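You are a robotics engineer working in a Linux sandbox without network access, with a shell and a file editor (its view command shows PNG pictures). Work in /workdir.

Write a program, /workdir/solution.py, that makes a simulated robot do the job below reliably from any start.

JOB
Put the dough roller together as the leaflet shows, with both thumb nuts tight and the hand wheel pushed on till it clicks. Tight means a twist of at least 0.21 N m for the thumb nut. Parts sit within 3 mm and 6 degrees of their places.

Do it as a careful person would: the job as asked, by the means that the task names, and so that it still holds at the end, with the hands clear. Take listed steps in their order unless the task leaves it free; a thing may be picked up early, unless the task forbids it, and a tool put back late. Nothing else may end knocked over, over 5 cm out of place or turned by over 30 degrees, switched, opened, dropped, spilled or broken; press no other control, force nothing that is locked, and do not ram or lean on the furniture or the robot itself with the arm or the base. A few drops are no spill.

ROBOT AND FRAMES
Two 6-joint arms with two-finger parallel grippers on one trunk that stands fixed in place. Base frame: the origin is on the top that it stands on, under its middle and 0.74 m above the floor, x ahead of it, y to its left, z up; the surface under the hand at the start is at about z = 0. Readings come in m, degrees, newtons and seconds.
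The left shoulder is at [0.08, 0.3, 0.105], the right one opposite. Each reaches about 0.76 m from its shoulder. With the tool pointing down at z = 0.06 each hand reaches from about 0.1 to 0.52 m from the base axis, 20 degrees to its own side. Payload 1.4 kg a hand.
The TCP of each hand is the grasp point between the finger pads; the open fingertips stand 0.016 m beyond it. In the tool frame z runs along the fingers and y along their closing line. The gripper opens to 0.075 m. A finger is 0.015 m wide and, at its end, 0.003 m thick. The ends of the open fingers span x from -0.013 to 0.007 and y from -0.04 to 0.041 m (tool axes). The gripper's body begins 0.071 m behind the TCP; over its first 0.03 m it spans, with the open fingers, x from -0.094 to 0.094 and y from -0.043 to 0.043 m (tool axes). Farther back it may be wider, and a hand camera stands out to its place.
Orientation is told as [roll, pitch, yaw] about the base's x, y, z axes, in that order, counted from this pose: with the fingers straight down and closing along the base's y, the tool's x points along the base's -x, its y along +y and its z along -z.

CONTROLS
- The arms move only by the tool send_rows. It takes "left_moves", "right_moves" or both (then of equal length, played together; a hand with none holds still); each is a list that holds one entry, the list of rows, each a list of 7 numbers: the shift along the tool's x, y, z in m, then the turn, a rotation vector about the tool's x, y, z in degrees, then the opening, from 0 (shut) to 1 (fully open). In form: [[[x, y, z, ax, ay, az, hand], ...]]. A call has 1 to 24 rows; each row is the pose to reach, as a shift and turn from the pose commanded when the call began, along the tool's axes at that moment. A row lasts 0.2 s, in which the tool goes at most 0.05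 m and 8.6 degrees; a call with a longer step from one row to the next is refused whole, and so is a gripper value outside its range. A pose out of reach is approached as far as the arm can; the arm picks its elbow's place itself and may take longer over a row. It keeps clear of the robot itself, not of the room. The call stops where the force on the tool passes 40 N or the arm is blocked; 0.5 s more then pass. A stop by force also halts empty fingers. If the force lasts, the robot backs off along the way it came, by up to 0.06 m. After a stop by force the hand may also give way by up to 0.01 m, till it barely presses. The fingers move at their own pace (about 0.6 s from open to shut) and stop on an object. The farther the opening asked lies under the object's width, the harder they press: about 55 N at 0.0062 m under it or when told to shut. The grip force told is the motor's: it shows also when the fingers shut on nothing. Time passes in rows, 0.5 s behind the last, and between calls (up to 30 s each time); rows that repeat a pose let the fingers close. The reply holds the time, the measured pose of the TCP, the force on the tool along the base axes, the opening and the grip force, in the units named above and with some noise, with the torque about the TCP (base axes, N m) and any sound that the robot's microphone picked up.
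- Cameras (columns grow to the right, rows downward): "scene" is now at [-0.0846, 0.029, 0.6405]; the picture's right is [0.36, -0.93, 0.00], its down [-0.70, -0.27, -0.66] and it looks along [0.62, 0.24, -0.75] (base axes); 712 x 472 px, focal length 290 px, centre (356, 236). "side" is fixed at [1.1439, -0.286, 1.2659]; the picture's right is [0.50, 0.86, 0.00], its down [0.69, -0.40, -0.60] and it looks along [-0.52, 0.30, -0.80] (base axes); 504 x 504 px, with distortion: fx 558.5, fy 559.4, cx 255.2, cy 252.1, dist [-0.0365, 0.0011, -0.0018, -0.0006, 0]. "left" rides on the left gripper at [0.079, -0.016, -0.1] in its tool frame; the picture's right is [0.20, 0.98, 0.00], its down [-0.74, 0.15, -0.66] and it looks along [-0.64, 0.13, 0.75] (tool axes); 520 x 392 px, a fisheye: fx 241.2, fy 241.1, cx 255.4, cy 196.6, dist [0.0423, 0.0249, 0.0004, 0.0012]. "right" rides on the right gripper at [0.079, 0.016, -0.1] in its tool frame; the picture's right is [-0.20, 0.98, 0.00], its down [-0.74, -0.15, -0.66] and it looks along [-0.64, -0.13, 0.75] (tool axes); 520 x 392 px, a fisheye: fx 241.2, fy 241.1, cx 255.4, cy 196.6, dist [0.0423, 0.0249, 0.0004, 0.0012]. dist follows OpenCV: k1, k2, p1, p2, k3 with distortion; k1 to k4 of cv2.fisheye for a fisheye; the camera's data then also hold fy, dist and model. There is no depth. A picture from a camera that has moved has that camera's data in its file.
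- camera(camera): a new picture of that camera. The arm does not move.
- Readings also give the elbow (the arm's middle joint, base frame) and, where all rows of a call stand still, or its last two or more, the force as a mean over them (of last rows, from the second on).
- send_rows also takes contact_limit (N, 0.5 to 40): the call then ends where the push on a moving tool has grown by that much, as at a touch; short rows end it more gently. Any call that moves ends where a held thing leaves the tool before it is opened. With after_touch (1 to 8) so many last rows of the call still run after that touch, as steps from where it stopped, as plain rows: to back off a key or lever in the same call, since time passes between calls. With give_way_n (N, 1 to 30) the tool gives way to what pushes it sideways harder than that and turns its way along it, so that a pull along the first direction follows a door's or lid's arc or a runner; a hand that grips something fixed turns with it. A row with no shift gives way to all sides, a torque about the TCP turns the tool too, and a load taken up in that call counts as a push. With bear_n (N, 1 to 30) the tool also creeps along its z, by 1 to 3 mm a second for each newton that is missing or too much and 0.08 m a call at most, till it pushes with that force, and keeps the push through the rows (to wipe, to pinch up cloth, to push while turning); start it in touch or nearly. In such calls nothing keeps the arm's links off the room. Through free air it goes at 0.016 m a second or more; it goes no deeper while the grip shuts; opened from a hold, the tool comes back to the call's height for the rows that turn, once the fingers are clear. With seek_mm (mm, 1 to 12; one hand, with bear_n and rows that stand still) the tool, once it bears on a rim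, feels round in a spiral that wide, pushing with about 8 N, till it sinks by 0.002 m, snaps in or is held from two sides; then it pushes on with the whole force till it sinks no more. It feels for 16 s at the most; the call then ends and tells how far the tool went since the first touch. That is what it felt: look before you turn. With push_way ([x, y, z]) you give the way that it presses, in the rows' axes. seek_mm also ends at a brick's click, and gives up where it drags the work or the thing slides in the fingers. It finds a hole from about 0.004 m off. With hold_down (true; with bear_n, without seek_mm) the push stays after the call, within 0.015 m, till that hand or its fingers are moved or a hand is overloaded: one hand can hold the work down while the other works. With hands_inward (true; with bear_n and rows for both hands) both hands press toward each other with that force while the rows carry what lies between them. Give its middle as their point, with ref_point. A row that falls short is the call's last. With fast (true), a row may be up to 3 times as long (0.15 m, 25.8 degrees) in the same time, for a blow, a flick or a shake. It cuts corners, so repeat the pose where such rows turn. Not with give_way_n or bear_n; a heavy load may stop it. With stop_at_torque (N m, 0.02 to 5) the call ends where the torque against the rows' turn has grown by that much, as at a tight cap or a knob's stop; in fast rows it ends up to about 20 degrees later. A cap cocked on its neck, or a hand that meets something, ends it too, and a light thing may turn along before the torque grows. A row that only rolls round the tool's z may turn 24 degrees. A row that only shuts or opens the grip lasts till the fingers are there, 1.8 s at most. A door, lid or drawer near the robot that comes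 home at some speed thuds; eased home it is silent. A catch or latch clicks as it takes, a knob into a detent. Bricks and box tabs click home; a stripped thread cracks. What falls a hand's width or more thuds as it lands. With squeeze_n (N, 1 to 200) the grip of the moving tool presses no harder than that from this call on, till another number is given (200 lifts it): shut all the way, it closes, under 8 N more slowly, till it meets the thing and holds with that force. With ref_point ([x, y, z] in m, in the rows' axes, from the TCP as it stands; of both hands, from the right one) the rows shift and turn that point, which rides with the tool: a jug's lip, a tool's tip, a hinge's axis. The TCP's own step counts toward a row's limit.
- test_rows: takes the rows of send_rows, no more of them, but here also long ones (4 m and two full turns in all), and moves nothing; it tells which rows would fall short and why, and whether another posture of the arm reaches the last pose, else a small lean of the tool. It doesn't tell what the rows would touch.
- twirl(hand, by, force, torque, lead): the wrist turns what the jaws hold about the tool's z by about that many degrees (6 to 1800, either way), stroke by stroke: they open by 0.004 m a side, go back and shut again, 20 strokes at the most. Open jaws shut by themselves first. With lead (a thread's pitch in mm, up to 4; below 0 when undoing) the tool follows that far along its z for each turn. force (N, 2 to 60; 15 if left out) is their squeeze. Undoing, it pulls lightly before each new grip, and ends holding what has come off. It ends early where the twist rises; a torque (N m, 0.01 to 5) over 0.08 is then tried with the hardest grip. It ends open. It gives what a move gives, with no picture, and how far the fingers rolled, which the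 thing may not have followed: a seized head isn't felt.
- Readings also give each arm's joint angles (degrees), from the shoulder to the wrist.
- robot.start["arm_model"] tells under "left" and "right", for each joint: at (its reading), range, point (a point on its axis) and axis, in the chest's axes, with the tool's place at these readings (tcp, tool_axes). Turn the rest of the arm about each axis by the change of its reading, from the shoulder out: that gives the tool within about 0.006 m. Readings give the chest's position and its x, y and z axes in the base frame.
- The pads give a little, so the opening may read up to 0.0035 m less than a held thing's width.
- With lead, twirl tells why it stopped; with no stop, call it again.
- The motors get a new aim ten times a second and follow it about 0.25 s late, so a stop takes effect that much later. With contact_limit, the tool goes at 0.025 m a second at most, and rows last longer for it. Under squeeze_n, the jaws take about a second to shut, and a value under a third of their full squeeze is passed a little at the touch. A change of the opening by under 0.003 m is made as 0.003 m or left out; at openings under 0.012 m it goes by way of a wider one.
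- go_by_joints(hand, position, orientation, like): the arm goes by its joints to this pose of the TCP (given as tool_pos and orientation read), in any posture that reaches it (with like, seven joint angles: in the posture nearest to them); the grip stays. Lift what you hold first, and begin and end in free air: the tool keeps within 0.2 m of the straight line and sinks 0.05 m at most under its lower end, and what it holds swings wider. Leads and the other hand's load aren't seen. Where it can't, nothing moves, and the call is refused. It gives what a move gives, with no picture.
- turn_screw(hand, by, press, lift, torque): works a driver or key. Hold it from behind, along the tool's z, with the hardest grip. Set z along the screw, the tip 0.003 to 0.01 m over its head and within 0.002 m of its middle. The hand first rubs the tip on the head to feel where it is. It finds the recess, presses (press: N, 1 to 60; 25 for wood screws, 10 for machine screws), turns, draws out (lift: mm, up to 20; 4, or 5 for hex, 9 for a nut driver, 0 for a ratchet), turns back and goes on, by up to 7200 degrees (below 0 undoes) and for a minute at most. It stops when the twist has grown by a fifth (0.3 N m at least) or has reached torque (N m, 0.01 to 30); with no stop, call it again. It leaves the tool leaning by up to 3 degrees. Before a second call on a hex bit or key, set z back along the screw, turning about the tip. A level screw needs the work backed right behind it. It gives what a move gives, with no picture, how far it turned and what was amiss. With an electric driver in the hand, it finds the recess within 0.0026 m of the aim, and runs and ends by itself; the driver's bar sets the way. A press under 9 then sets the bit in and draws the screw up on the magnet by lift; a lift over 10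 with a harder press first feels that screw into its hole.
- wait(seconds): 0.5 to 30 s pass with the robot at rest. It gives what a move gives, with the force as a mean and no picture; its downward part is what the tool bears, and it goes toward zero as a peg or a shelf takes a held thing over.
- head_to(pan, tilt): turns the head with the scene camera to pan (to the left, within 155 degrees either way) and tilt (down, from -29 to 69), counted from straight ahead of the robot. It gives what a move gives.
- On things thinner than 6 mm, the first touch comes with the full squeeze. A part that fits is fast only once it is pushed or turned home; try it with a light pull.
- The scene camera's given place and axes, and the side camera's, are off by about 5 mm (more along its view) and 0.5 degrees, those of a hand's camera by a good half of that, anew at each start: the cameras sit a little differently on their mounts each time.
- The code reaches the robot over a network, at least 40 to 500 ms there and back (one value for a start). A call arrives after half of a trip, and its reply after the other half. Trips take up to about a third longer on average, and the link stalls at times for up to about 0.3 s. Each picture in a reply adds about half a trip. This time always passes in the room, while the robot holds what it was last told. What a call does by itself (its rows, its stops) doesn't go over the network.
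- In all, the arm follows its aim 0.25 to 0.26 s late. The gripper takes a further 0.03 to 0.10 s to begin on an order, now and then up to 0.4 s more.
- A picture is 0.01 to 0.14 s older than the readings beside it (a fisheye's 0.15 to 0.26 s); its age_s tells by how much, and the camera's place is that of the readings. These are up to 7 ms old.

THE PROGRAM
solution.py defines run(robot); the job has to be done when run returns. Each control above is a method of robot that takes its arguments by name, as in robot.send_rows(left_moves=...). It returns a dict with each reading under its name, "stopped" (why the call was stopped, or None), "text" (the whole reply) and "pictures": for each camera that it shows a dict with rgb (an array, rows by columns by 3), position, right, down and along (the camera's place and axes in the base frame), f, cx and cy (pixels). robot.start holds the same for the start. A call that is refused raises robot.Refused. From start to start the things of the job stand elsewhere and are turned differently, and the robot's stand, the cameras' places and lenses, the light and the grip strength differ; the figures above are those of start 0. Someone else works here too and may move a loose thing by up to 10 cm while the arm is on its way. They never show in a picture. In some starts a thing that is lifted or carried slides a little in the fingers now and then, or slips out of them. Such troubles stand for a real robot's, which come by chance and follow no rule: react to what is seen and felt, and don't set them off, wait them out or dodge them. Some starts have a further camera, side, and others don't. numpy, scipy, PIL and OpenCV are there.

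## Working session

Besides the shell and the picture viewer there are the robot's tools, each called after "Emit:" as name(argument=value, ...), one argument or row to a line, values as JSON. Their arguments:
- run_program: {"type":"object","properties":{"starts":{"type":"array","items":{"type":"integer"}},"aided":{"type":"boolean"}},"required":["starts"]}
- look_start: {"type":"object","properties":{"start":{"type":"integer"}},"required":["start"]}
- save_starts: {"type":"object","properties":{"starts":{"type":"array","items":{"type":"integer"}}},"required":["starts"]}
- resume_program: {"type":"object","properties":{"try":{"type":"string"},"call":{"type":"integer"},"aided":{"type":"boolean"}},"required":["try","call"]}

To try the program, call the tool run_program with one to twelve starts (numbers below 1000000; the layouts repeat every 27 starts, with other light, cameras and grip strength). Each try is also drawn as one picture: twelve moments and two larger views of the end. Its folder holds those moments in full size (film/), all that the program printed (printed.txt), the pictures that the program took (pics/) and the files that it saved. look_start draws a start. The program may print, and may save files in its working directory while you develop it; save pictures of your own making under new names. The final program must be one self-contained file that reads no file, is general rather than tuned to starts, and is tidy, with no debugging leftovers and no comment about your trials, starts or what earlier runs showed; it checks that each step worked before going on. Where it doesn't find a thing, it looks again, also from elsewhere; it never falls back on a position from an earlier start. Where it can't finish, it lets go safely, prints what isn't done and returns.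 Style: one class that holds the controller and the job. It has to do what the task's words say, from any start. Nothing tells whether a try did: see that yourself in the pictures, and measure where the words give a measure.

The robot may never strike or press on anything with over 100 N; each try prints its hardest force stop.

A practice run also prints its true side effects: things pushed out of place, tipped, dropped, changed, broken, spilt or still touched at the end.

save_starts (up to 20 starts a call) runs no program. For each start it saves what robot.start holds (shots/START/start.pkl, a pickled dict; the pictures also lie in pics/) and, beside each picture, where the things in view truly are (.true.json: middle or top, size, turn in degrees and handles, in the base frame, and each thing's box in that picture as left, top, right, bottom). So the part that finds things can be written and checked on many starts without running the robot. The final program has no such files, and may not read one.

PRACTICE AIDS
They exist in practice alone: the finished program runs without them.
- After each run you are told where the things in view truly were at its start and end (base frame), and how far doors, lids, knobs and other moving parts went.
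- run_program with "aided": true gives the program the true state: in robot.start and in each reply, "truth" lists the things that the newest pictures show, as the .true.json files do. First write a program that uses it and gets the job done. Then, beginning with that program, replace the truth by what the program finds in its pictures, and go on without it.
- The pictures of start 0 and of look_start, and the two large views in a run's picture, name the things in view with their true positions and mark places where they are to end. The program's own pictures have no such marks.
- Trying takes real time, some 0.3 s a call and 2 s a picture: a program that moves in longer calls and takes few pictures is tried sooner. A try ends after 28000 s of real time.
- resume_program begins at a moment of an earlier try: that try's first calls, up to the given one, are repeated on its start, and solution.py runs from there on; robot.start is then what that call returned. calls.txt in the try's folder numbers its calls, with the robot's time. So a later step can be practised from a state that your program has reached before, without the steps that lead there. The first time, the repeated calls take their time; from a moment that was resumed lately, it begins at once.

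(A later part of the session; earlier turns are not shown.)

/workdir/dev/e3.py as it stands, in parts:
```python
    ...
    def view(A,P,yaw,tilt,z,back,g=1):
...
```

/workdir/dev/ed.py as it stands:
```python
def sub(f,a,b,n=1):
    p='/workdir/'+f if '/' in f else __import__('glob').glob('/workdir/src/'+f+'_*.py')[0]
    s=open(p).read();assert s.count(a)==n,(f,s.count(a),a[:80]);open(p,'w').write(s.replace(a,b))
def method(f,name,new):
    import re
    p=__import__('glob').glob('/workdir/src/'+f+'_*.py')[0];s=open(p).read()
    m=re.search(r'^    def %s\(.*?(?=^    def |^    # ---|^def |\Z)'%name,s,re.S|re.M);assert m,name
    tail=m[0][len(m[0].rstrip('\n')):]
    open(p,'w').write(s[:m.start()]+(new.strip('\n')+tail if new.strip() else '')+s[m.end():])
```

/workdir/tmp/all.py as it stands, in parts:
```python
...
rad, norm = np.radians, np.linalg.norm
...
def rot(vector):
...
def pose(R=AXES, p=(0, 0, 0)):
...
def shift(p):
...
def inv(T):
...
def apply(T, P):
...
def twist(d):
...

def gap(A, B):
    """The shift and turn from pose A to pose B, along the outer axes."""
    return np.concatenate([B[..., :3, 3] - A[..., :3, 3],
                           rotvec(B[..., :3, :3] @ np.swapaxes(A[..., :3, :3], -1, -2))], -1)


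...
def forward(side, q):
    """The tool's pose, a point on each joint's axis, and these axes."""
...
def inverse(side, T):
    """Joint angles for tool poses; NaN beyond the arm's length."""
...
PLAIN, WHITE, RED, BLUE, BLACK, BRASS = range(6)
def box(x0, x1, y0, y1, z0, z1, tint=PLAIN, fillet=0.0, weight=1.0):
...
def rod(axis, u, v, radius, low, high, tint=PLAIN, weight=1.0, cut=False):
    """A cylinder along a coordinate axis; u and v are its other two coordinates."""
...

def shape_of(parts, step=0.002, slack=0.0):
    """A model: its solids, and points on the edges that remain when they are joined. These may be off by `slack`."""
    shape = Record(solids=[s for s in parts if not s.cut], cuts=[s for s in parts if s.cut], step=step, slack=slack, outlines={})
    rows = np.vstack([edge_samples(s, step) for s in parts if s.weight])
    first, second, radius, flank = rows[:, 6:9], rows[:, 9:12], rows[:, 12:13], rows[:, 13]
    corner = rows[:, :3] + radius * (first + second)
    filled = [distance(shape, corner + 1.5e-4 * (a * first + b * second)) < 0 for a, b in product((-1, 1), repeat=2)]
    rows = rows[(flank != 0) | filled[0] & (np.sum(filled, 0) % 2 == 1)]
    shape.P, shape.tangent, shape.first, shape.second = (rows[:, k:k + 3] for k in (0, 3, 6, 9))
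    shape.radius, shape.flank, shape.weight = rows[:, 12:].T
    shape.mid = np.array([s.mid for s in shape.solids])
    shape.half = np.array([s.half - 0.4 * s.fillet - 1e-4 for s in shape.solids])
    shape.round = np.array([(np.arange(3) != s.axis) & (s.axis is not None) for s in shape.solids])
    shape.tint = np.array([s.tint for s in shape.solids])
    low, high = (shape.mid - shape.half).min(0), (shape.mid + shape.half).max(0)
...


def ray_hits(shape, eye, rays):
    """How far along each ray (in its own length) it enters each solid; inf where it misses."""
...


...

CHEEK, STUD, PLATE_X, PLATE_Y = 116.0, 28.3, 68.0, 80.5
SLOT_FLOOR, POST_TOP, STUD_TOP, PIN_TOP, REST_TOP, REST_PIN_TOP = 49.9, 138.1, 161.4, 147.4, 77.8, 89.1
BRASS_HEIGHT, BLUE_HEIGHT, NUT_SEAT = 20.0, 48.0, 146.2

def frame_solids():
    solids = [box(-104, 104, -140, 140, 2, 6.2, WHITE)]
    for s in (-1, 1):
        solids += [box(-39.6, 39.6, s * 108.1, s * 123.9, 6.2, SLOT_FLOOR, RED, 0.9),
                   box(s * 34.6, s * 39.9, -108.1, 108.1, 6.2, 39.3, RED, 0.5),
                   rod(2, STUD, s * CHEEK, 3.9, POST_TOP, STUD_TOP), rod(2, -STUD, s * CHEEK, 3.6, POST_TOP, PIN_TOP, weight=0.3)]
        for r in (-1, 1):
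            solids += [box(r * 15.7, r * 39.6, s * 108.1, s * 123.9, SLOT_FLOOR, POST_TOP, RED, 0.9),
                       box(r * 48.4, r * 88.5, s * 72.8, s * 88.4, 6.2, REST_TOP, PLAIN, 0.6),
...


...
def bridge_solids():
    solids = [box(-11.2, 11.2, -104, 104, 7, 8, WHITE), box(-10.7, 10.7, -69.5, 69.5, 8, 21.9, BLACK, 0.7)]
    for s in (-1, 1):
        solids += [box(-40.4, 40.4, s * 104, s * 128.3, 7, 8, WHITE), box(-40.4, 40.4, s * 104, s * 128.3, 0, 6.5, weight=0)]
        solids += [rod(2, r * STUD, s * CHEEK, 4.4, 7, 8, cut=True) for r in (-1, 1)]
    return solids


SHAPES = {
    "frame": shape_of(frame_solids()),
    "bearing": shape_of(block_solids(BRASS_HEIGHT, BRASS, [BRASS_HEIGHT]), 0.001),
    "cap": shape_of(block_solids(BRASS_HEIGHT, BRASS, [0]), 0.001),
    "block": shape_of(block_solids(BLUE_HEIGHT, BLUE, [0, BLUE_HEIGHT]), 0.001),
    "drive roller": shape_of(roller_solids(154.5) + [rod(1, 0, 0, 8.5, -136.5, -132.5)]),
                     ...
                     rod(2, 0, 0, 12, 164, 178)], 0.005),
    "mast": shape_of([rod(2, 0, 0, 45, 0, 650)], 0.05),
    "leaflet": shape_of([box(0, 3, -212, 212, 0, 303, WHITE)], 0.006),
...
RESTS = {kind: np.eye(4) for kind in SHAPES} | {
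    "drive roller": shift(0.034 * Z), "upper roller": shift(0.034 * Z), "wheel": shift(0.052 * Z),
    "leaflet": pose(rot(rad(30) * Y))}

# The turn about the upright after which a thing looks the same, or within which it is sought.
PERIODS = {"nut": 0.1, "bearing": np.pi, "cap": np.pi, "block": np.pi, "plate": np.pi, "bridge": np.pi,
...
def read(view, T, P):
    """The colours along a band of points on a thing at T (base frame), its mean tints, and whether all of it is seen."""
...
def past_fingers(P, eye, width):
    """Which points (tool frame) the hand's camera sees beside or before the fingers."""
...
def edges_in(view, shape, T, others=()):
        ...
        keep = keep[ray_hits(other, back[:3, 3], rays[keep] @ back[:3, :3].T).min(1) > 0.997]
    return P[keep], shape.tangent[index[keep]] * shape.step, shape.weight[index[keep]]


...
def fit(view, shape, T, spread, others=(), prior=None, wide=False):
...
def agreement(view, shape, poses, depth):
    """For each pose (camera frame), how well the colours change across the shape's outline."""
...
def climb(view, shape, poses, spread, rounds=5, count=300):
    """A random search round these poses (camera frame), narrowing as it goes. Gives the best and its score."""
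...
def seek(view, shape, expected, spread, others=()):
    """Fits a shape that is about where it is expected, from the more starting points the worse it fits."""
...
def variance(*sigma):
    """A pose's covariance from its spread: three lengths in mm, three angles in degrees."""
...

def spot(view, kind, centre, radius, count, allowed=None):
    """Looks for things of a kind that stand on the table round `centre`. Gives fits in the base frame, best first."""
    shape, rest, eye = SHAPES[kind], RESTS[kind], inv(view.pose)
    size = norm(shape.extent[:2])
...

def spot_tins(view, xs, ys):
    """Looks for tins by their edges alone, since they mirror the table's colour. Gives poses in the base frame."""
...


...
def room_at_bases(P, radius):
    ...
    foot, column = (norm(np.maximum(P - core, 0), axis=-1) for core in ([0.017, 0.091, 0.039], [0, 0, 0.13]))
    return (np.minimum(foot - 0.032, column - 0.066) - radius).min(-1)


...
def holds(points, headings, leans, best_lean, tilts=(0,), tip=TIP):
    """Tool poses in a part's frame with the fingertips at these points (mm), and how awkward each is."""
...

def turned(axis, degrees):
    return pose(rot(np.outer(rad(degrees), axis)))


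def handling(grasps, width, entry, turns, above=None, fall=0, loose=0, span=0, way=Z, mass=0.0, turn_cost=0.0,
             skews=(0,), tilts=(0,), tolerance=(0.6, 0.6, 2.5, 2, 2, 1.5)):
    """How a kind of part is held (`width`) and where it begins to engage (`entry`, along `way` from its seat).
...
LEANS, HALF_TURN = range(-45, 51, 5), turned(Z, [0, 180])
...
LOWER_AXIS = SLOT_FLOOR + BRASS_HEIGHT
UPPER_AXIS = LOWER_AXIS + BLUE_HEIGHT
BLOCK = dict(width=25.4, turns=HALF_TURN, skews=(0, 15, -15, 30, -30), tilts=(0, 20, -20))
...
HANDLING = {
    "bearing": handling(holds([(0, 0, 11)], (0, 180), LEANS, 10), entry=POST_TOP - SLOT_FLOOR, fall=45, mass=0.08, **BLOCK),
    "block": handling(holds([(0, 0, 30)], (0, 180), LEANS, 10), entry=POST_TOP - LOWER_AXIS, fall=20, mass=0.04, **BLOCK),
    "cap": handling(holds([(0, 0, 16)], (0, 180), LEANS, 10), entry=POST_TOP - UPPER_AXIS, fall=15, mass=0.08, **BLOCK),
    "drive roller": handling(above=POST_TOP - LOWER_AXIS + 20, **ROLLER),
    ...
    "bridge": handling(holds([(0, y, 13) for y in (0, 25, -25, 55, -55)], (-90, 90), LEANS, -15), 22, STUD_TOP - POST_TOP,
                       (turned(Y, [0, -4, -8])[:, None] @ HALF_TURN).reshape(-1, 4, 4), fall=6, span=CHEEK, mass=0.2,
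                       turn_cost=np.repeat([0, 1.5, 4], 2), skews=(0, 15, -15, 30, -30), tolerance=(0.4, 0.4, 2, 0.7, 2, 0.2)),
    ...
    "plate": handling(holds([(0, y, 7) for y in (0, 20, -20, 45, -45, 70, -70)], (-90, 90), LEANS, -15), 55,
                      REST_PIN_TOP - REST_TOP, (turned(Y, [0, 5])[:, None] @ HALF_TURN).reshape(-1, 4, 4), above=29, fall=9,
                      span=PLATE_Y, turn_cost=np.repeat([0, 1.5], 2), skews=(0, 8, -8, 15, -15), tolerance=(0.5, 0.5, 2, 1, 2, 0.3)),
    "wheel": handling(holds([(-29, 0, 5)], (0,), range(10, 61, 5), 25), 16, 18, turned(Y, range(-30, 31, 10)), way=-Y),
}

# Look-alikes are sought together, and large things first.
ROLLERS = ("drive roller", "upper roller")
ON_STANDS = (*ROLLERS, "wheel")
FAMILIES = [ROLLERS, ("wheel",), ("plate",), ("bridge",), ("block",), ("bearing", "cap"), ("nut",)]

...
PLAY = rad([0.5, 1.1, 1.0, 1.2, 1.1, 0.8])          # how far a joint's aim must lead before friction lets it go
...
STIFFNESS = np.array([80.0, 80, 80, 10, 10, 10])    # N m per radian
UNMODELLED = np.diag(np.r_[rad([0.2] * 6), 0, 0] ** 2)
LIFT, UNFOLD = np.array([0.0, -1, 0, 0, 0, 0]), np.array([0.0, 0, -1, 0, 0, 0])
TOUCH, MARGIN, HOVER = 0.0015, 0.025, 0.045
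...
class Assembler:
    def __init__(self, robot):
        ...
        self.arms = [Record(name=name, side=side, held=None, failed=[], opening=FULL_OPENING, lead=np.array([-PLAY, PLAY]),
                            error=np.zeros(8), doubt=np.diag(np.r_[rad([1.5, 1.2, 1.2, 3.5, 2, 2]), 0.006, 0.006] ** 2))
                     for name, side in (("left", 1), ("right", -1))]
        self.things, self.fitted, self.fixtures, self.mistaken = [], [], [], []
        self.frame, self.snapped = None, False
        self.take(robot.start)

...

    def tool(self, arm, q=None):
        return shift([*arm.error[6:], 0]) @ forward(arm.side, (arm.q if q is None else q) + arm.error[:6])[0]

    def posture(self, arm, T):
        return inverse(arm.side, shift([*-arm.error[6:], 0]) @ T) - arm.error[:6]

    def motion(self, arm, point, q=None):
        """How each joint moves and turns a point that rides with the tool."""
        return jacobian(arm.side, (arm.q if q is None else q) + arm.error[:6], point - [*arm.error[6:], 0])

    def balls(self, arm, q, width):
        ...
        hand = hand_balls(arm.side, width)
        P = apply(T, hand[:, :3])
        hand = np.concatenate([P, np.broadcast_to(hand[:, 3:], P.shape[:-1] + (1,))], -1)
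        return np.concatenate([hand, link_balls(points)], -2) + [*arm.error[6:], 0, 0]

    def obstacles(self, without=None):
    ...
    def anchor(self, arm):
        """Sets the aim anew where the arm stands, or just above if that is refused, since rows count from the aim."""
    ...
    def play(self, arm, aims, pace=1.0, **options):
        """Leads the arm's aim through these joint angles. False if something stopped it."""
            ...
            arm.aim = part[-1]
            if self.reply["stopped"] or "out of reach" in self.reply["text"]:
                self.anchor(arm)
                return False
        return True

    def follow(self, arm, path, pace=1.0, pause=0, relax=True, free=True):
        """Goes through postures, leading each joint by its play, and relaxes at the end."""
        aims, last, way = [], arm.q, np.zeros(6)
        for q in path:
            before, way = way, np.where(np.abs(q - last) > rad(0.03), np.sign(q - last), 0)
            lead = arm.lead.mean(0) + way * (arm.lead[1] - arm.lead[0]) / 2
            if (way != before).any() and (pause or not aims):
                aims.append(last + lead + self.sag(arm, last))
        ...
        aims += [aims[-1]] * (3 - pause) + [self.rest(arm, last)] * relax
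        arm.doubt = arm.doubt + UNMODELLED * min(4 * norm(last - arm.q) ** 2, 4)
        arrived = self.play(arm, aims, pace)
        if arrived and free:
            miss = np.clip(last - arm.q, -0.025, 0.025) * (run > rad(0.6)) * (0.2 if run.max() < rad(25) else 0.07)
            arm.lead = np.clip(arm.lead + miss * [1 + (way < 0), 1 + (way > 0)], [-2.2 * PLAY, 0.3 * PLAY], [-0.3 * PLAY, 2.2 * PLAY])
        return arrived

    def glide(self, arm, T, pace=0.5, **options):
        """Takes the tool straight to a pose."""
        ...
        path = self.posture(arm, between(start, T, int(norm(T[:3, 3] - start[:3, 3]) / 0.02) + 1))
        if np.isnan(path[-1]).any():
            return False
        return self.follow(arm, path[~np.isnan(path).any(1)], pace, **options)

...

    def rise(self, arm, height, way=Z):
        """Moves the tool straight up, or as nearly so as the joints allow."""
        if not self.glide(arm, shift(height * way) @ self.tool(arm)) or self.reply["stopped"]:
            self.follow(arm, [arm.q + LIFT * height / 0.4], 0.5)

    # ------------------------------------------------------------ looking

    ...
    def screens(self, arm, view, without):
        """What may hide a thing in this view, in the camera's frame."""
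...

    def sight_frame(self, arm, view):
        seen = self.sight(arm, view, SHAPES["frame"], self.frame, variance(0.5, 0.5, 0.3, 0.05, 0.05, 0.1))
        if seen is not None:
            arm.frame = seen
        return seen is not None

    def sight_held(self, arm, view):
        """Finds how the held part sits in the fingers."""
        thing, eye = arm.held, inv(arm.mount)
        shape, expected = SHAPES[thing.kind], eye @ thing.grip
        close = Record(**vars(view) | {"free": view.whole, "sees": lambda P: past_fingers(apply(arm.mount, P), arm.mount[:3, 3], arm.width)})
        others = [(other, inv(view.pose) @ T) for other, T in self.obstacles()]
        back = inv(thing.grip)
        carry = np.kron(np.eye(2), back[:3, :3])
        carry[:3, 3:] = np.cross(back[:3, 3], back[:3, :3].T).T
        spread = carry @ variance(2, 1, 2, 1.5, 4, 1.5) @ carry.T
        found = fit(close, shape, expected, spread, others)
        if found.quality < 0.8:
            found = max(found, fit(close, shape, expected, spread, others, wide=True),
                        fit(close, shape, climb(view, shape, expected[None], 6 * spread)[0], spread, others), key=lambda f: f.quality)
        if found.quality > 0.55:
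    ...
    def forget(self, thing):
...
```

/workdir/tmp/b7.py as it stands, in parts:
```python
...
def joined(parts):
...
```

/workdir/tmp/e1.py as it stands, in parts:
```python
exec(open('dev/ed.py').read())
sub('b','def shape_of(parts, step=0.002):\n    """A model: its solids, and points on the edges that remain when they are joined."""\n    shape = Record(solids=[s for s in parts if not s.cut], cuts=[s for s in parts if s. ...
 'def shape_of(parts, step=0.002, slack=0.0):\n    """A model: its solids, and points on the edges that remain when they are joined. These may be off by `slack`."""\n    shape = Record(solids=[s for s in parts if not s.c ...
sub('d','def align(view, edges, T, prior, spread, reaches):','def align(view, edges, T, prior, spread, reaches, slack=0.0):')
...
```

View /workdir/tmp/m.jpg

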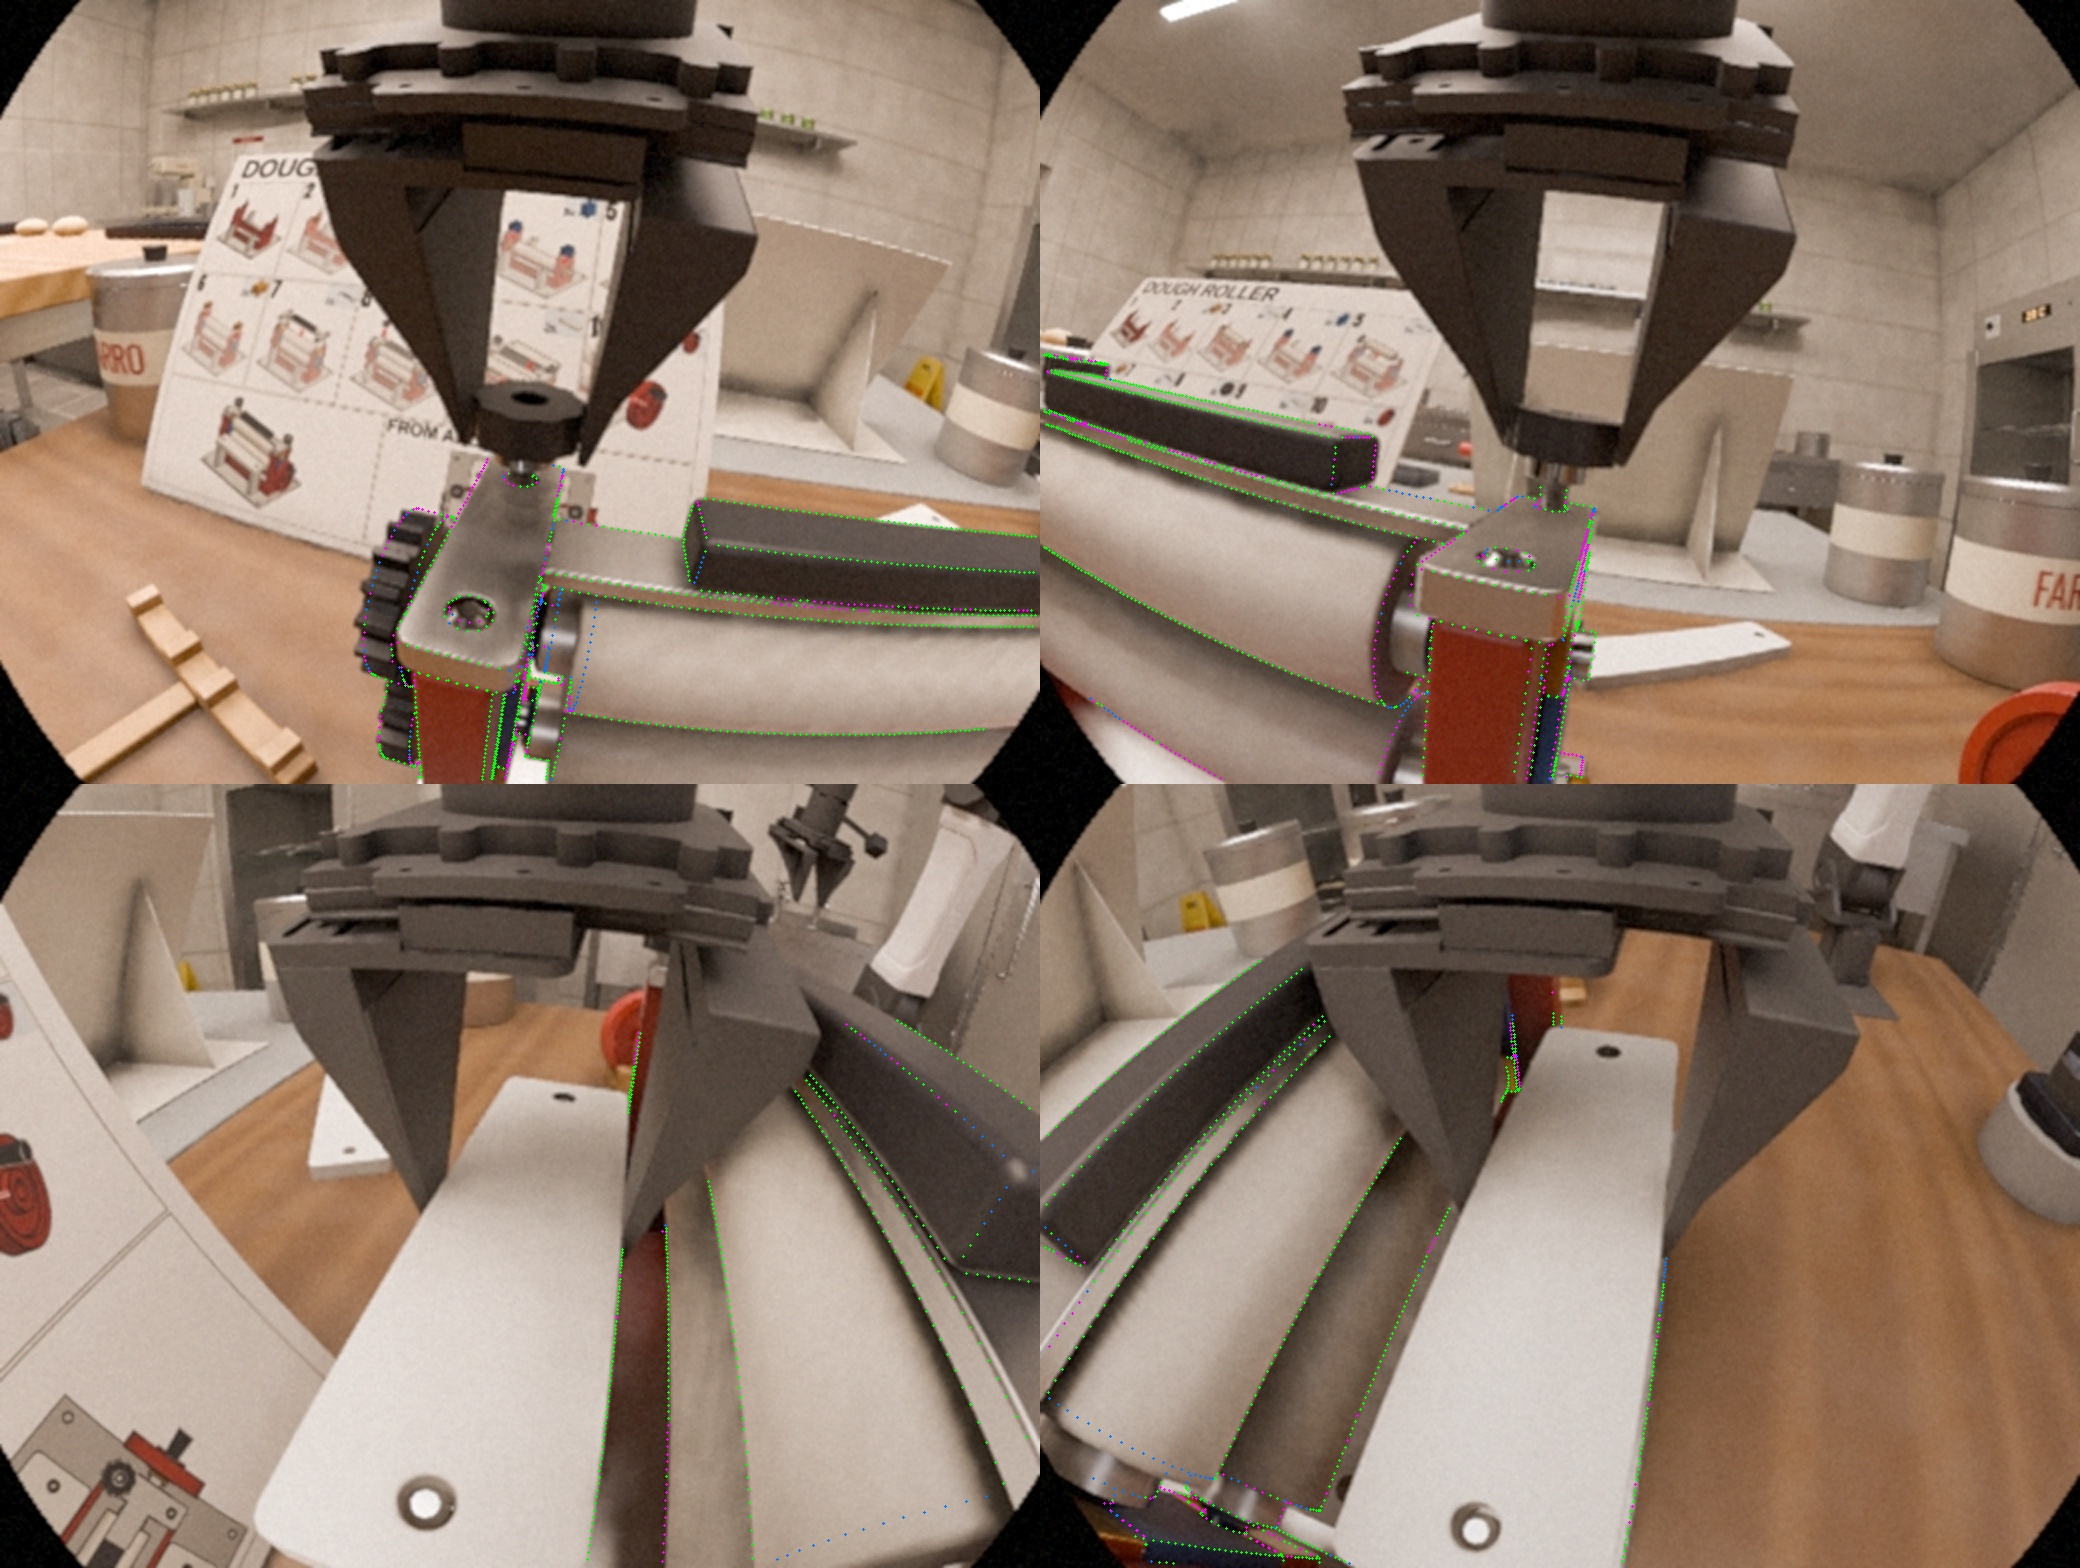

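```bash
cd /workdir && cat > tmp/k7.py <<'E'
exec(open('dev/fake.py').read())
from scipy.optimize import least_squares
M=dict(bearing=.13,cap=.13,block=.05,bridge=.27,nut=.02,plate=.08,wheel=.19);M['drive roller']=M['upper roller']=.68
def torques(L):
    T,pts,ax=forward(L.side,L.posture);own=np.zeros(6)
    for m,p,n in ((1.,(pts[1]+pts[2])/2,2),(.9,(pts[2]+pts[3])/2,3),(.4,pts[4],4),(.8,apply(T,[-.03,0,-.1]),6)):
        own[:n]+=(np.cross(ax,p-pts)@(-9.8*m*Z))[:n]
    load=np.cross(ax,(T@L.grip)[:3,3]-pts)@(-9.8*M[L.held]*Z) if L.held else np.zeros(6)
    return own,load
for s in (25,0,4,15,1,7,8):
    seen={}
    for L in pickle.load(open('tmp/rep%d.pkl'%s,'rb')):
        if L.good and L.side==1 and not(s==4 and L.call>752): seen.setdefault((L.nf,L.held,tuple((L.posture/.3).round())),L)
    obs=list(seen.values());q=np.array([L.posture for L in obs]);own,load=map(np.array,zip(*map(torques,obs)));seenT=np.array([inv(L.T) for L in obs]);L=obs[0]
    def res(p,mode):
        e=p[:6]+(p[18:24]*(own+load) if mode>0 else 0)+(p[24:30]*np.tanh((own+load)/.1) if mode>1 else 0)
        mount=L.mount@twist(p[12:18]*(mode>=0))
        d=gap(forward(1,q+e)[0],L.frame@twist(p[6:12]*[1,1,0,0,0,1])@seenT@inv(mount))
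        return np.r_[(d*[1e3,1e3,1e3,170,170,170]).ravel(),p*np.r_[[10]*6,[50]*6,[300]*3,[100]*3,[10]*12]]
    print(s,len(obs),end=' ')
    for mode in (-1,0,1,2):
        r=least_squares(res,np.zeros(30),args=(mode,),loss='soft_l1');d=r.fun[:-30].reshape(-1,6)
        print('| %.2fmm %.2fdeg max %.1f'%(np.sqrt((d[:,:3]**2).mean()),np.sqrt((d[:,3:]**2).mean())/3,norm(d[:,:3],axis=1).max()),end=' ')
        if mode==0: print('mount',(r.x[12:15]*1e3).round(1),end='')
        if mode==1: c=r.x[18:24]
    print('c',np.degrees(c).round(2))
E
python3 tmp/k7.py
```

```text
25 40 | 1.31mm 0.36deg max 6.8 | 1.28mm 0.37deg max 6.6 mount [-0.3  1.2 -0.9]| 1.20mm 0.35deg max 6.1 | 1.20mm 0.35deg max 6.1 c [0.   0.04 0.14 0.2  0.11 0.71]
0 57 | 0.99mm 0.20deg max 3.4 | 0.91mm 0.18deg max 3.4 mount [ 0.3  1.8 -1.2]| 0.88mm 0.17deg max 3.6 | 0.81mm 0.18deg max 3.5 c [-0.    0.05  0.08  0.21  0.06  0.6 ]
4 45 | 1.23mm 0.29deg max 7.7 | 1.20mm 0.28deg max 7.5 mount [-0.4 -0.3 -0.2]| 0.99mm 0.26deg max 6.1 | 1.00mm 0.26deg max 6.1 c [ 0.    0.15  0.04  0.09 -0.02 -1.59]
15 53 | 1.25mm 0.30deg max 5.3 | 1.20mm 0.23deg max 6.5 mount [-0.3  0.6 -1.2]| 1.10mm 0.24deg max 6.6 | 1.11mm 0.24deg max 6.8 c [-0.   -0.01  0.18  0.21  0.4  -1.03]
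1 44 | 0.96mm 0.22deg max 3.1 | 0.86mm 0.21deg max 2.8 mount [ 0.1  2.  -1.2]| 0.78mm 0.20deg max 2.6 | 0.78mm 0.20deg max 2.6 c [-0.   -0.03  0.14  0.19  0.36 -1.73]
7 39 | 1.26mm 0.25deg max 7.4 | 1.26mm 0.24deg max 7.7 mount [-0.3 -0.1  0.5]| 1.17mm 0.22deg max 7.2 | 1.15mm 0.22deg max 7.2 c [0.   0.04 0.08 0.43 0.45 0.18]
8 29 | 0.94mm 0.19deg max 3.8 | 0.88mm 0.18deg max 2.8 mount [-0.1  0.3 -0.9]| 0.69mm 0.18deg max 2.9 | 0.69mm 0.18deg max 2.9 c [-0.    0.07  0.06 -0.09  0.21 -2.3 ]
```

```bash
cd /workdir
grep -h " sight " runs/027_*/log.txt | grep -v frame | sed 's/ roller/roller/' | awk '{a[$4]=a[$4]" "$6} END{for(k in a) print k, a[k]}' | while read k r; do echo $k $(echo $r | tr ' ' '\n' | sort -n | sed 's/^0//' | tr '\n' ' '); done; grep -h "LOST\|STOPPED" runs/027_start{2,25,0,8,26}/log.txt | sed 's/  */ /g' | cut -c1-150 | head -30; grep -h "picked True" runs/027_*/log.txt | awk '{print $NF}' | sort -n | uniq | tr '\n' ' '
```

```text
cap .80 .80 .82 .82 .83 .83 .86 .88 .90 .90 .90 .91 .91 .92 .92 .92 .93 .94
wheel .69 .72 .73 .76 .78
nut .02 .21 .60 .67 .68 .70 .71 .72 .72 .74 .77 .77 .78 .79 .79 .79 .79 .80 .81 .81 .81 .82 .83 .83 .84 .85 .86 .86 .88
block .09 .55 .76 .81 .81 .84 .84 .85 .86 .86 .86 .87 .88 .88 .88 .89 .90 .90 .90 .92 .93 .93 .95 .96
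plate .69 .76 .76 .77 .78 .84 .86 .88 .90 .90 .91 .92 .94 .95 .95 .95 .95 .96 .96 .97 .98 .98 .98 .99 .99 .99
upperroller .91 .91 .92 .93 .93 .94 .95 .96
bearing .32 .35 .37 .57 .68 .70 .72 .77 .78 .78 .78 .79 .81 .81 .82 .82 .82 .83 .83 .83 .84 .84 .84 .84 .85 .85 .85 .86 .87 .88 .88 .88 .88 .88 .89 .89 .90 .90 .90 .92 .93 .95 .98
bridge .44 .53 .67 .68 .69 .72 .78 .78 .79 .81 .82 .83 .86 .88 .89 .92 .94 .95 .95
driveroller .90 .93 .94 .94 .95 .95 .96 .96
 23 STOPPED send_rows stopped in row 5 (left hand): the held thing left the tool; the commanded pose is now the measured one
 25 LOST bearing w 0.0 at [309.9 365.5 190.15]
 26 STOPPED send_rows stopped in row 5 (left hand): the held thing left the tool; the commanded pose is now the measured one
 29 LOST bearing w 0.0 at [419.88 234.48 186.88]
 297 STOPPED send_rows stopped in row 4 (left hand): the force on the tool passed its limit at 40 N (the readings are from after the stop); the comman
 610 STOPPED send_rows stopped in row 17 (left hand): the held thing left the tool; the commanded pose is now the measured one
 881 STOPPED send_rows stopped in row 4 (left hand): the force on the tool passed its limit at 59 N (the readings are from after the stop); the comman
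15.5 15.8 16.0 21.6 21.7 21.8 21.9 22.0 24.6 24.7 24.8 24.9 25.0 25.1 25.2 29.9 30.0 30.2 30.4 30.5 30.7 30.8 30.9 31.0 43.3 43.4 43.5 43.6 43.7 53.2 53.3 53.4 53.5 53.6 
```

```bash
cd /workdir && cat > tmp/e2.py <<'E'
exec(open('dev/ed.py').read())
# ---- geometry
sub('a','def gap(A, B):','''def adjoint(T):
    """Carries a twist from a pose's own frame to the outer one."""
    carry = np.kron(np.eye(2), T[:3, :3])
    carry[:3, 3:] = np.cross(T[:3, 3], T[:3, :3].T).T
    return carry


def turned(axis, degrees):
    return pose(rot(np.outer(rad(degrees), axis)))


def gap(A, B):''')
sub('e','''def turned(axis, degrees):
    return pose(rot(np.outer(rad(degrees), axis)))


''','')
sub('b','def shape_of(parts, step=0.002, slack=0.0):\n    """A model: its solids, and points on the edges that remain when they are joined. These may be off by `slack`."""',
 'def shape_of(parts, step=0.002):\n    """A model: its solids, and points on the edges that remain when they are joined."""')
sub('b','step=step, slack=slack, outlines={})','slack=0.0, outlines={})')
sub('b','    shape.radius, shape.flank, shape.weight = rows[:, 12:].T\n','    shape.radius, shape.flank, shape.weight, shape.step = *rows[:, 12:].T, np.full((len(rows), 1), step)\n')
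sub('d','shape.tangent[index[keep]] * shape.step,','(shape.tangent * shape.step)[index[keep]],')
sub('b','def ray_hits(','''def joined(shape, part, place):
    """How a model looks with a part added at a place. Its edges have some slack, since parts have play."""
    moved = vars(part) | {"P": part.P + place, "mid": part.mid + place}
    rows = {name: np.concatenate([vars(shape)[name], moved[name]])
            for name in ("P", "tangent", "first", "second", "radius", "flank", "weight", "step", "mid", "half", "round", "tint")}
    return Record(**vars(shape) | rows | {"slack": 0.0005, "outlines": {}})


def ray_hits(''')
# ---- models
sub('c','116.0, 28.3, 68.0, 80.5','116.0, 28.2, 67.9, 80.5')
sub('c','49.9, 138.1, 161.4, 147.4, 77.8, 89.1','50.0, 138.1, 161.2, 147.5, 77.8, 89.0')
sub('c','20.0, 48.0, 146.2','20.0, 47.5, 146.2')
sub('c','-140, 140, 2, 6.2','-140, 140, 1, 6.2')
sub('c','s * 108.1, s * 123.9, 6.2, SLOT_FLOOR, RED, 0.9','s * 108, s * 123.7, 6.2, SLOT_FLOOR, RED, 0.4')
sub('c','s * 108.1, s * 123.9, SLOT_FLOOR, POST_TOP, RED, 0.9','s * 108, s * 123.7, SLOT_FLOOR, POST_TOP, RED, 0.4')
sub('c','-108.1, 108.1','-108, 108')
sub('c','''    solids = [box(-11.2, 11.2, -104, 104, 7, 8, WHITE), box(-10.7, 10.7, -69.5, 69.5, 8, 21.9, BLACK, 0.7)]
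    for s in (-1, 1):
        solids += [box(-40.4, 40.4, s * 104, s * 128.3, 7, 8, WHITE), box(-40.4, 40.4, s * 104, s * 128.3, 0, 6.5, weight=0)]
        solids += [rod(2, r * STUD, s * CHEEK, 4.4, 7, 8, cut=True) for r in (-1, 1)]
''','''    solids = [box(-11.1, 11.1, -104, 104, 3.6, 8, WHITE, 0.5), box(-10.4, 10.4, -69.8, 69.8, 8, 22.2, BLACK, 1.8)]
    for s in (-1, 1):
        solids += [box(-40, 40, s * 104, s * 128, 0, 8, WHITE, 0.5)]
        solids += [rod(2, r * STUD, s * CHEEK, 4.8, 0, 8, cut=True) for r in (-1, 1)]
''')
sub('c','"mast": shape_of([rod(2, 0, 0, 45, 0, 650)], 0.05),','''"mast": shape_of([rod(2, 0, 0, 62, 0, 650)], 0.05),
    "cradle": shape_of([box(-45, 45, -110, 110, -34, -28)] + [box(-45, 45, s * 110, s * 122, -34, -4) for s in (-1, 1)], 0.05),
    "stand": shape_of([box(-38, 38, -24, 24, -52, -46), box(-30, 30, -13, 13, -46, -26)], 0.05),''')
sub('c','# The turn about the upright after','''# How the blocks may lie: upright, or on one of four sides. A bearing that is upside down is a cap.
BLOCKS = ("bearing", "cap", "block")
SIDES = rot(np.array([0 * X, X, Y, -X, -Y]) * np.pi / 2)
LIES = {kind: pose(SIDES, np.outer(np.abs(SIDES[:, 2]) @ SHAPES[kind].extent, Z)) @ shift(-SHAPES[kind].centre) for kind in BLOCKS}
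FLIPS = {kind: pose(rot(np.pi * Y), 2 * SHAPES[kind].centre) for kind in BLOCKS}

# The turn about the upright after''')
# ---- vision
sub('d','''def spot(view, kind, centre, radius, count, allowed=None):
    """Looks for things of a kind that stand on the table round `centre`. Gives fits in the base frame, best first."""
    shape, rest, eye = SHAPES[kind], RESTS[kind], inv(view.pose)''','''def spot(view, kind, centre, radius, count, allowed=None, side=0):
    """Looks for things of a kind that stand on the table round `centre`. Gives fits in the base frame, best first."""
    shape, rest, eye = SHAPES[kind], LIES[kind][side] if side else RESTS[kind], inv(view.pose)''')
sub('d','def spot_tins(','''def spot_fallen(view, kind, centre, radius, count, allowed):
    """The same for blocks that may lie on any side, or lean on something."""
    fallen = []
    for side in range(3):
        for rough in spot(view, kind, centre, radius, count, allowed, side):
            if rough.colour > 0.35:
                T = seek(view, SHAPES[kind], inv(view.pose) @ rough.pose, variance(3, 3, 3, 8, 8, 8)).pose
                found = max((fit(view, SHAPES[kind], T @ flip, variance(2, 2, 2, 3, 3, 3)) for flip in (np.eye(4), FLIPS[kind])),
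                            key=lambda f: f.quality)
                found.colour, found.pose = agreement(view, SHAPES[kind], found.pose[None], 0.002)[0], view.pose @ found.pose
                fallen.append(found)
    return sorted(fallen, key=lambda f: -2 * f.quality - f.colour)


def spot_tins(''')
# ---- hand
sub('e','np.minimum(foot - 0.032, column - 0.066)','np.minimum(foot - 0.036, column - 0.07)')
sub('e','fall=45, mass=0.08','fall=45, mass=0.13');sub('e','fall=15, mass=0.08','fall=15, mass=0.13')
sub('e','fall=6, span=CHEEK, mass=0.2,','fall=6, span=CHEEK, mass=0.27,')
sub('e','''(turned(Y, [0, 5])[:, None] @ HALF_TURN).reshape(-1, 4, 4), above=29, fall=9,
                      span=PLATE_Y, turn_cost=np.repeat([0, 1.5], 2), skews''','''(turned(Y, [0, 5, -5])[:, None] @ HALF_TURN).reshape(-1, 4, 4), above=29, fall=9,
                      span=PLATE_Y, mass=0.08, turn_cost=np.repeat([0, 0.3, 0.3], 2), skews''')
sub('e','turned(Y, range(-30, 31, 10)), way=-Y),\n}\n','''turned(Y, range(-30, 31, 10)), way=-Y, mass=0.19),
}

# Ways to hold a block that has to be tipped over: across its width or its length, from all round.
TIPPING = {kind: [handling((holds([1e3 * SHAPES[kind].centre], headings, leans, 0)[0], 0), width, 0, [], skews=(0, 15, -15))
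                  for headings, leans, width in (((0, 180), range(-180, 180, 5), 25.4),
                                                 ((90, 270), [*range(-145, -34, 5), *range(35, 146, 5)], 40.8))] for kind in BLOCKS}
''')
sub('e','ON_STANDS = (*ROLLERS, "wheel")','STANDS = {"drive roller": "cradle", "upper roller": "cradle", "wheel": "stand"}')
sub('e','FAMILIES = [ROLLERS, ("wheel",), ("plate",), ("bridge",), ("block",), ("bearing", "cap"), ("nut",)]','FAMILIES = [ROLLERS, ("wheel",), ("plate",), ("bridge",), ("block",), BUSHES, ("nut",)]')
sub('e','ROLLERS = ("drive roller", "upper roller")','ROLLERS, BUSHES = ("drive roller", "upper roller"), ("bearing", "cap")')
sub('e','UPPER_AXIS = LOWER_AXIS + BLUE_HEIGHT','UPPER_AXIS = LOWER_AXIS + BLUE_HEIGHT - 0.2')
# ---- control
sub('f','UNMODELLED = np.diag(np.r_[rad([0.2] * 6), 0, 0] ** 2)\n','''STEADY = np.r_[rad([1.5, 1.2, 1.2, 3.5, 2, 2]), 0.006, 0.006]   # how far an arm's joints and its foot may be off
PASSING = np.r_[[0.0015] * 3, rad([0.35] * 3)]                  # and its tool on top of that, anew in each posture
''')
sub('f','''                            error=np.zeros(8), doubt=np.diag(np.r_[rad([1.5, 1.2, 1.2, 3.5, 2, 2]), 0.006, 0.006] ** 2))''',
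 '''                            error=np.zeros(14), doubt=np.diag(np.r_[STEADY, PASSING] ** 2), sighted=np.zeros(6))''')
sub('f','self.frame, self.snapped = None, False','self.frame, self.built, self.snapped, self.untidy = None, SHAPES["frame"], False, False')
method('f','tool','''
    def tool(self, arm, q=None):
        T = forward(arm.side, (arm.q if q is None else q) + arm.error[:6])[0]
        return shift([*arm.error[6:8], 0]) @ T @ twist(arm.error[8:])
''')
method('f','posture','''
    def posture(self, arm, T):
        return inverse(arm.side, shift([*-arm.error[6:8], 0]) @ T @ twist(-arm.error[8:])) - arm.error[:6]
''')
sub('f','point - [*arm.error[6:], 0])','point - [*arm.error[6:8], 0])')
sub('f','''        P = apply(T, hand[:, :3])
        hand = np''','''        P = apply(T @ twist(arm.error[8:]), hand[:, :3])
        hand = np''')
sub('f','+ [*arm.error[6:], 0, 0]','+ [*arm.error[6:8], 0, 0]')
sub('f','''            if self.reply["stopped"] or "out of reach" in self.reply["text"]:
                self.anchor(arm)
                return False
        return True
''','''            stopped = self.reply["stopped"] or "out of reach" in self.reply["text"]
            if stopped:
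                self.anchor(arm)
            self.mind_grip(arm)
            if stopped:
                return False
        return True

    def mind_grip(self, arm):
        """Breaks off what is being done if the fingers no longer have their part."""
        if arm.held and abs(arm.width - arm.held.width) > 0.0035:
            arm.held.pose = self.tool(arm) @ arm.held.grip
            self.forget(arm.held)
            arm.held, self.untidy = None, True
            raise InterruptedError("a part was lost")
''')
sub('f','''        aims, last, way = [], arm.q, np.zeros(6)
        for q in path:
''','''        aims, last, way = [], arm.q, np.zeros(6)
        if np.isnan(path[-1]).any():
            return False
        for q in np.array(path)[~np.isnan(path).any(1)]:
''')
sub('f','        arm.doubt = arm.doubt + UNMODELLED * min(4 * norm(last - arm.q) ** 2, 4)\n','')
sub('f','[-2.2 * PLAY, 0.3 * PLAY], [-0.3 * PLAY, 2.2 * PLAY]','[-2.6 * PLAY, 0.1 * PLAY], [-0.1 * PLAY, 2.6 * PLAY]')
sub('f','''        if np.isnan(path[-1]).any():
            return False
        return self.follow(arm, path[~np.isnan(path).any(1)], pace, **options)''','''        return self.follow(arm, path, pace, **options)''')
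method('f','rise','''
    def rise(self, arm, height, way=Z):
        """Moves the tool straight up, or as nearly so as the joints allow."""
        if not self.glide(arm, shift(height * way) @ self.tool(arm)):
            self.follow(arm, [arm.q + LIFT * height / 0.4], 0.5)
''')
method('f','sight','''
    def sight(self, arm, view, shape, T, doubt, enough):
        """Fits a thing that stands at about T, and learns from it how far the arm's readings are off."""
        keep = np.r_[[1] * 8, [np.exp(-4 * norm(arm.q - arm.sighted) ** 2)] * 6]
        arm.doubt = np.outer(keep, keep) * arm.doubt + np.diag((1.1 - keep ** 2) * np.r_[0.03 * STEADY, PASSING] ** 2)
        arm.error, arm.sighted = keep * arm.error, arm.q
        view.pose = self.tool(arm) @ arm.mount
        steady = np.kron(np.eye(2), T[:3, :3].T) @ np.column_stack([self.motion(arm, T[:3, 3]), np.eye(6)[:, :2]])
        H = -np.hstack([steady, adjoint(inv(T) @ self.tool(arm))])
        expected, spread = inv(view.pose) @ T, H @ arm.doubt @ H.T + doubt
        found = seek(view, shape, expected, spread, self.screens(arm, view, T))
        d = gap(np.eye(4), inv(expected) @ found.pose)
        if found.quality < enough or found.support < 25 or d @ np.linalg.solve(spread, d) > 30 + found.support / 10:
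            return None
        gain = arm.doubt @ H.T @ np.linalg.inv(spread)
        arm.error = arm.error + gain @ d
        arm.doubt = arm.doubt - gain @ (spread - np.linalg.inv(found.information + np.linalg.inv(spread))) @ gain.T
        view.pose = self.tool(arm) @ arm.mount
        return view.pose @ found.pose
''')
method('f','sight_frame','''
    def sight_frame(self, arm, view):
        self.sight(arm, view, self.built, self.frame, variance(0.05, 0.05, 0.05, 0.01, 0.01, 0.01), 0.55)
''')
method('f','sight_held','''
    def sight_held(self, arm, view):
        """Finds how the held part sits in the fingers."""
        shape, expected, carry = SHAPES[arm.held.kind], inv(arm.mount) @ arm.held.grip, adjoint(inv(arm.held.grip))
        close = Record(**vars(view) | {"free": view.whole, "sees": lambda P: past_fingers(apply(arm.mount, P), arm.mount[:3, 3], arm.width)})
        others = [(other, inv(view.pose) @ T) for other, T in self.obstacles()]
        spread = carry @ variance(2, 1, 2, 1.5, 4, 1.5) @ carry.T
        found = fit(close, shape, expected, spread, others)
        if found.quality < 0.8:
            found = max(found, fit(close, shape, expected, spread, others, wide=True),
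                        fit(close, shape, climb(view, shape, expected[None], 6 * spread)[0], spread, others), key=lambda f: f.quality)
        if found.quality > 0.55:
            arm.held.grip = arm.mount @ found.pose
''')
E
python3 tmp/e2.py; grep -h " held " runs/027_*/log.txt | awk '{print $3, substr($5,1,3)}' | sort | uniq -c; grep -H " held " runs/027_*/log.txt | tr -d '[]' | awk '{m=0;for(i=9;i<=11;i++) if($i*$i>m)m=$i*$i; r=0;for(i=12;i<=14;i++) if($i*$i>r)r=$i*$i; if(m>25||r>36) print}' | sed 's/  */ /g; s/runs.027_//; s/.log.txt//' | head -30
```

```text
      1 False 0.4
      1 False 0.5
     14 True 0.1
     28 True 0.2
     33 True 0.3
     50 True 0.4
     82 True 0.5
    147 True 0.6
    131 True 0.7
    451 True 0.8
    163 True 0.9
      6 True 1.0
      7 send_rows in
start0: 51 held True q 0.79 n 94 6.96 -0.79 -9.12 0.67 7.8 -0.6 
start0: 311 held True q 0.83 n 228 0.07 1.24 6.2 -3.97 -1.02 0.4 
start0: 432 held True q 0.74 n 358 -2.63 0.56 10.9 1.27 8.24 0.53
start0: 857 held True q 0.60 n 54 -1.14 6.81 19.93 -3.46 6.74 -2.65
start1: 292 held True q 0.51 n 130 1.56 -0.35 -7.92 -0.75 0.26 0.22
start13: 569 held True q 0.65 n 39 -1.27 0.53 1.61 3. -0.19 7.38
start13: 616 held True q 0.75 n 52 4.36 -1.71 -5.27 5.51 1.56 6.28
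start13: 923 held True q 0.79 n 34 4.04 -0.04 -5.58 1.99 0.06 0.76
start13:1157 held True q 0.72 n 42 -5.45 0.69 6.84 1.06 -3.54 1.34
start15: 40 held True q 0.76 n 80 5.8 -0.54 -7.75 1.56 6.6 -1.2 
start25: 105 held True q 0.84 n 178 -1.21 0.32 6.05 -0.01 -0. 0.31
start25: 274 held True q 0.33 n 129 2.82 0.43 -8.29 -1.89 -0.1 1.12
start4: 201 held True q 0.90 n 97 -11.08 -0.45 15.18 -0.09 -5.86 0.29
start4: 206 held True q 0.83 n 292 6.45 0.78 -11.24 -0.01 2.35 0.86
start4: 321 held True q 0.54 n 282 0.16 -0.83 -2.56 6.26 0.95 2.74
start4: 349 held True q 0.76 n 45 2.9 0.25 1.5 4.75 1.07 6.58
start8: 292 held True q 0.76 n 382 -2.12 0.73 6.68 1.58 1.7 0.37
```

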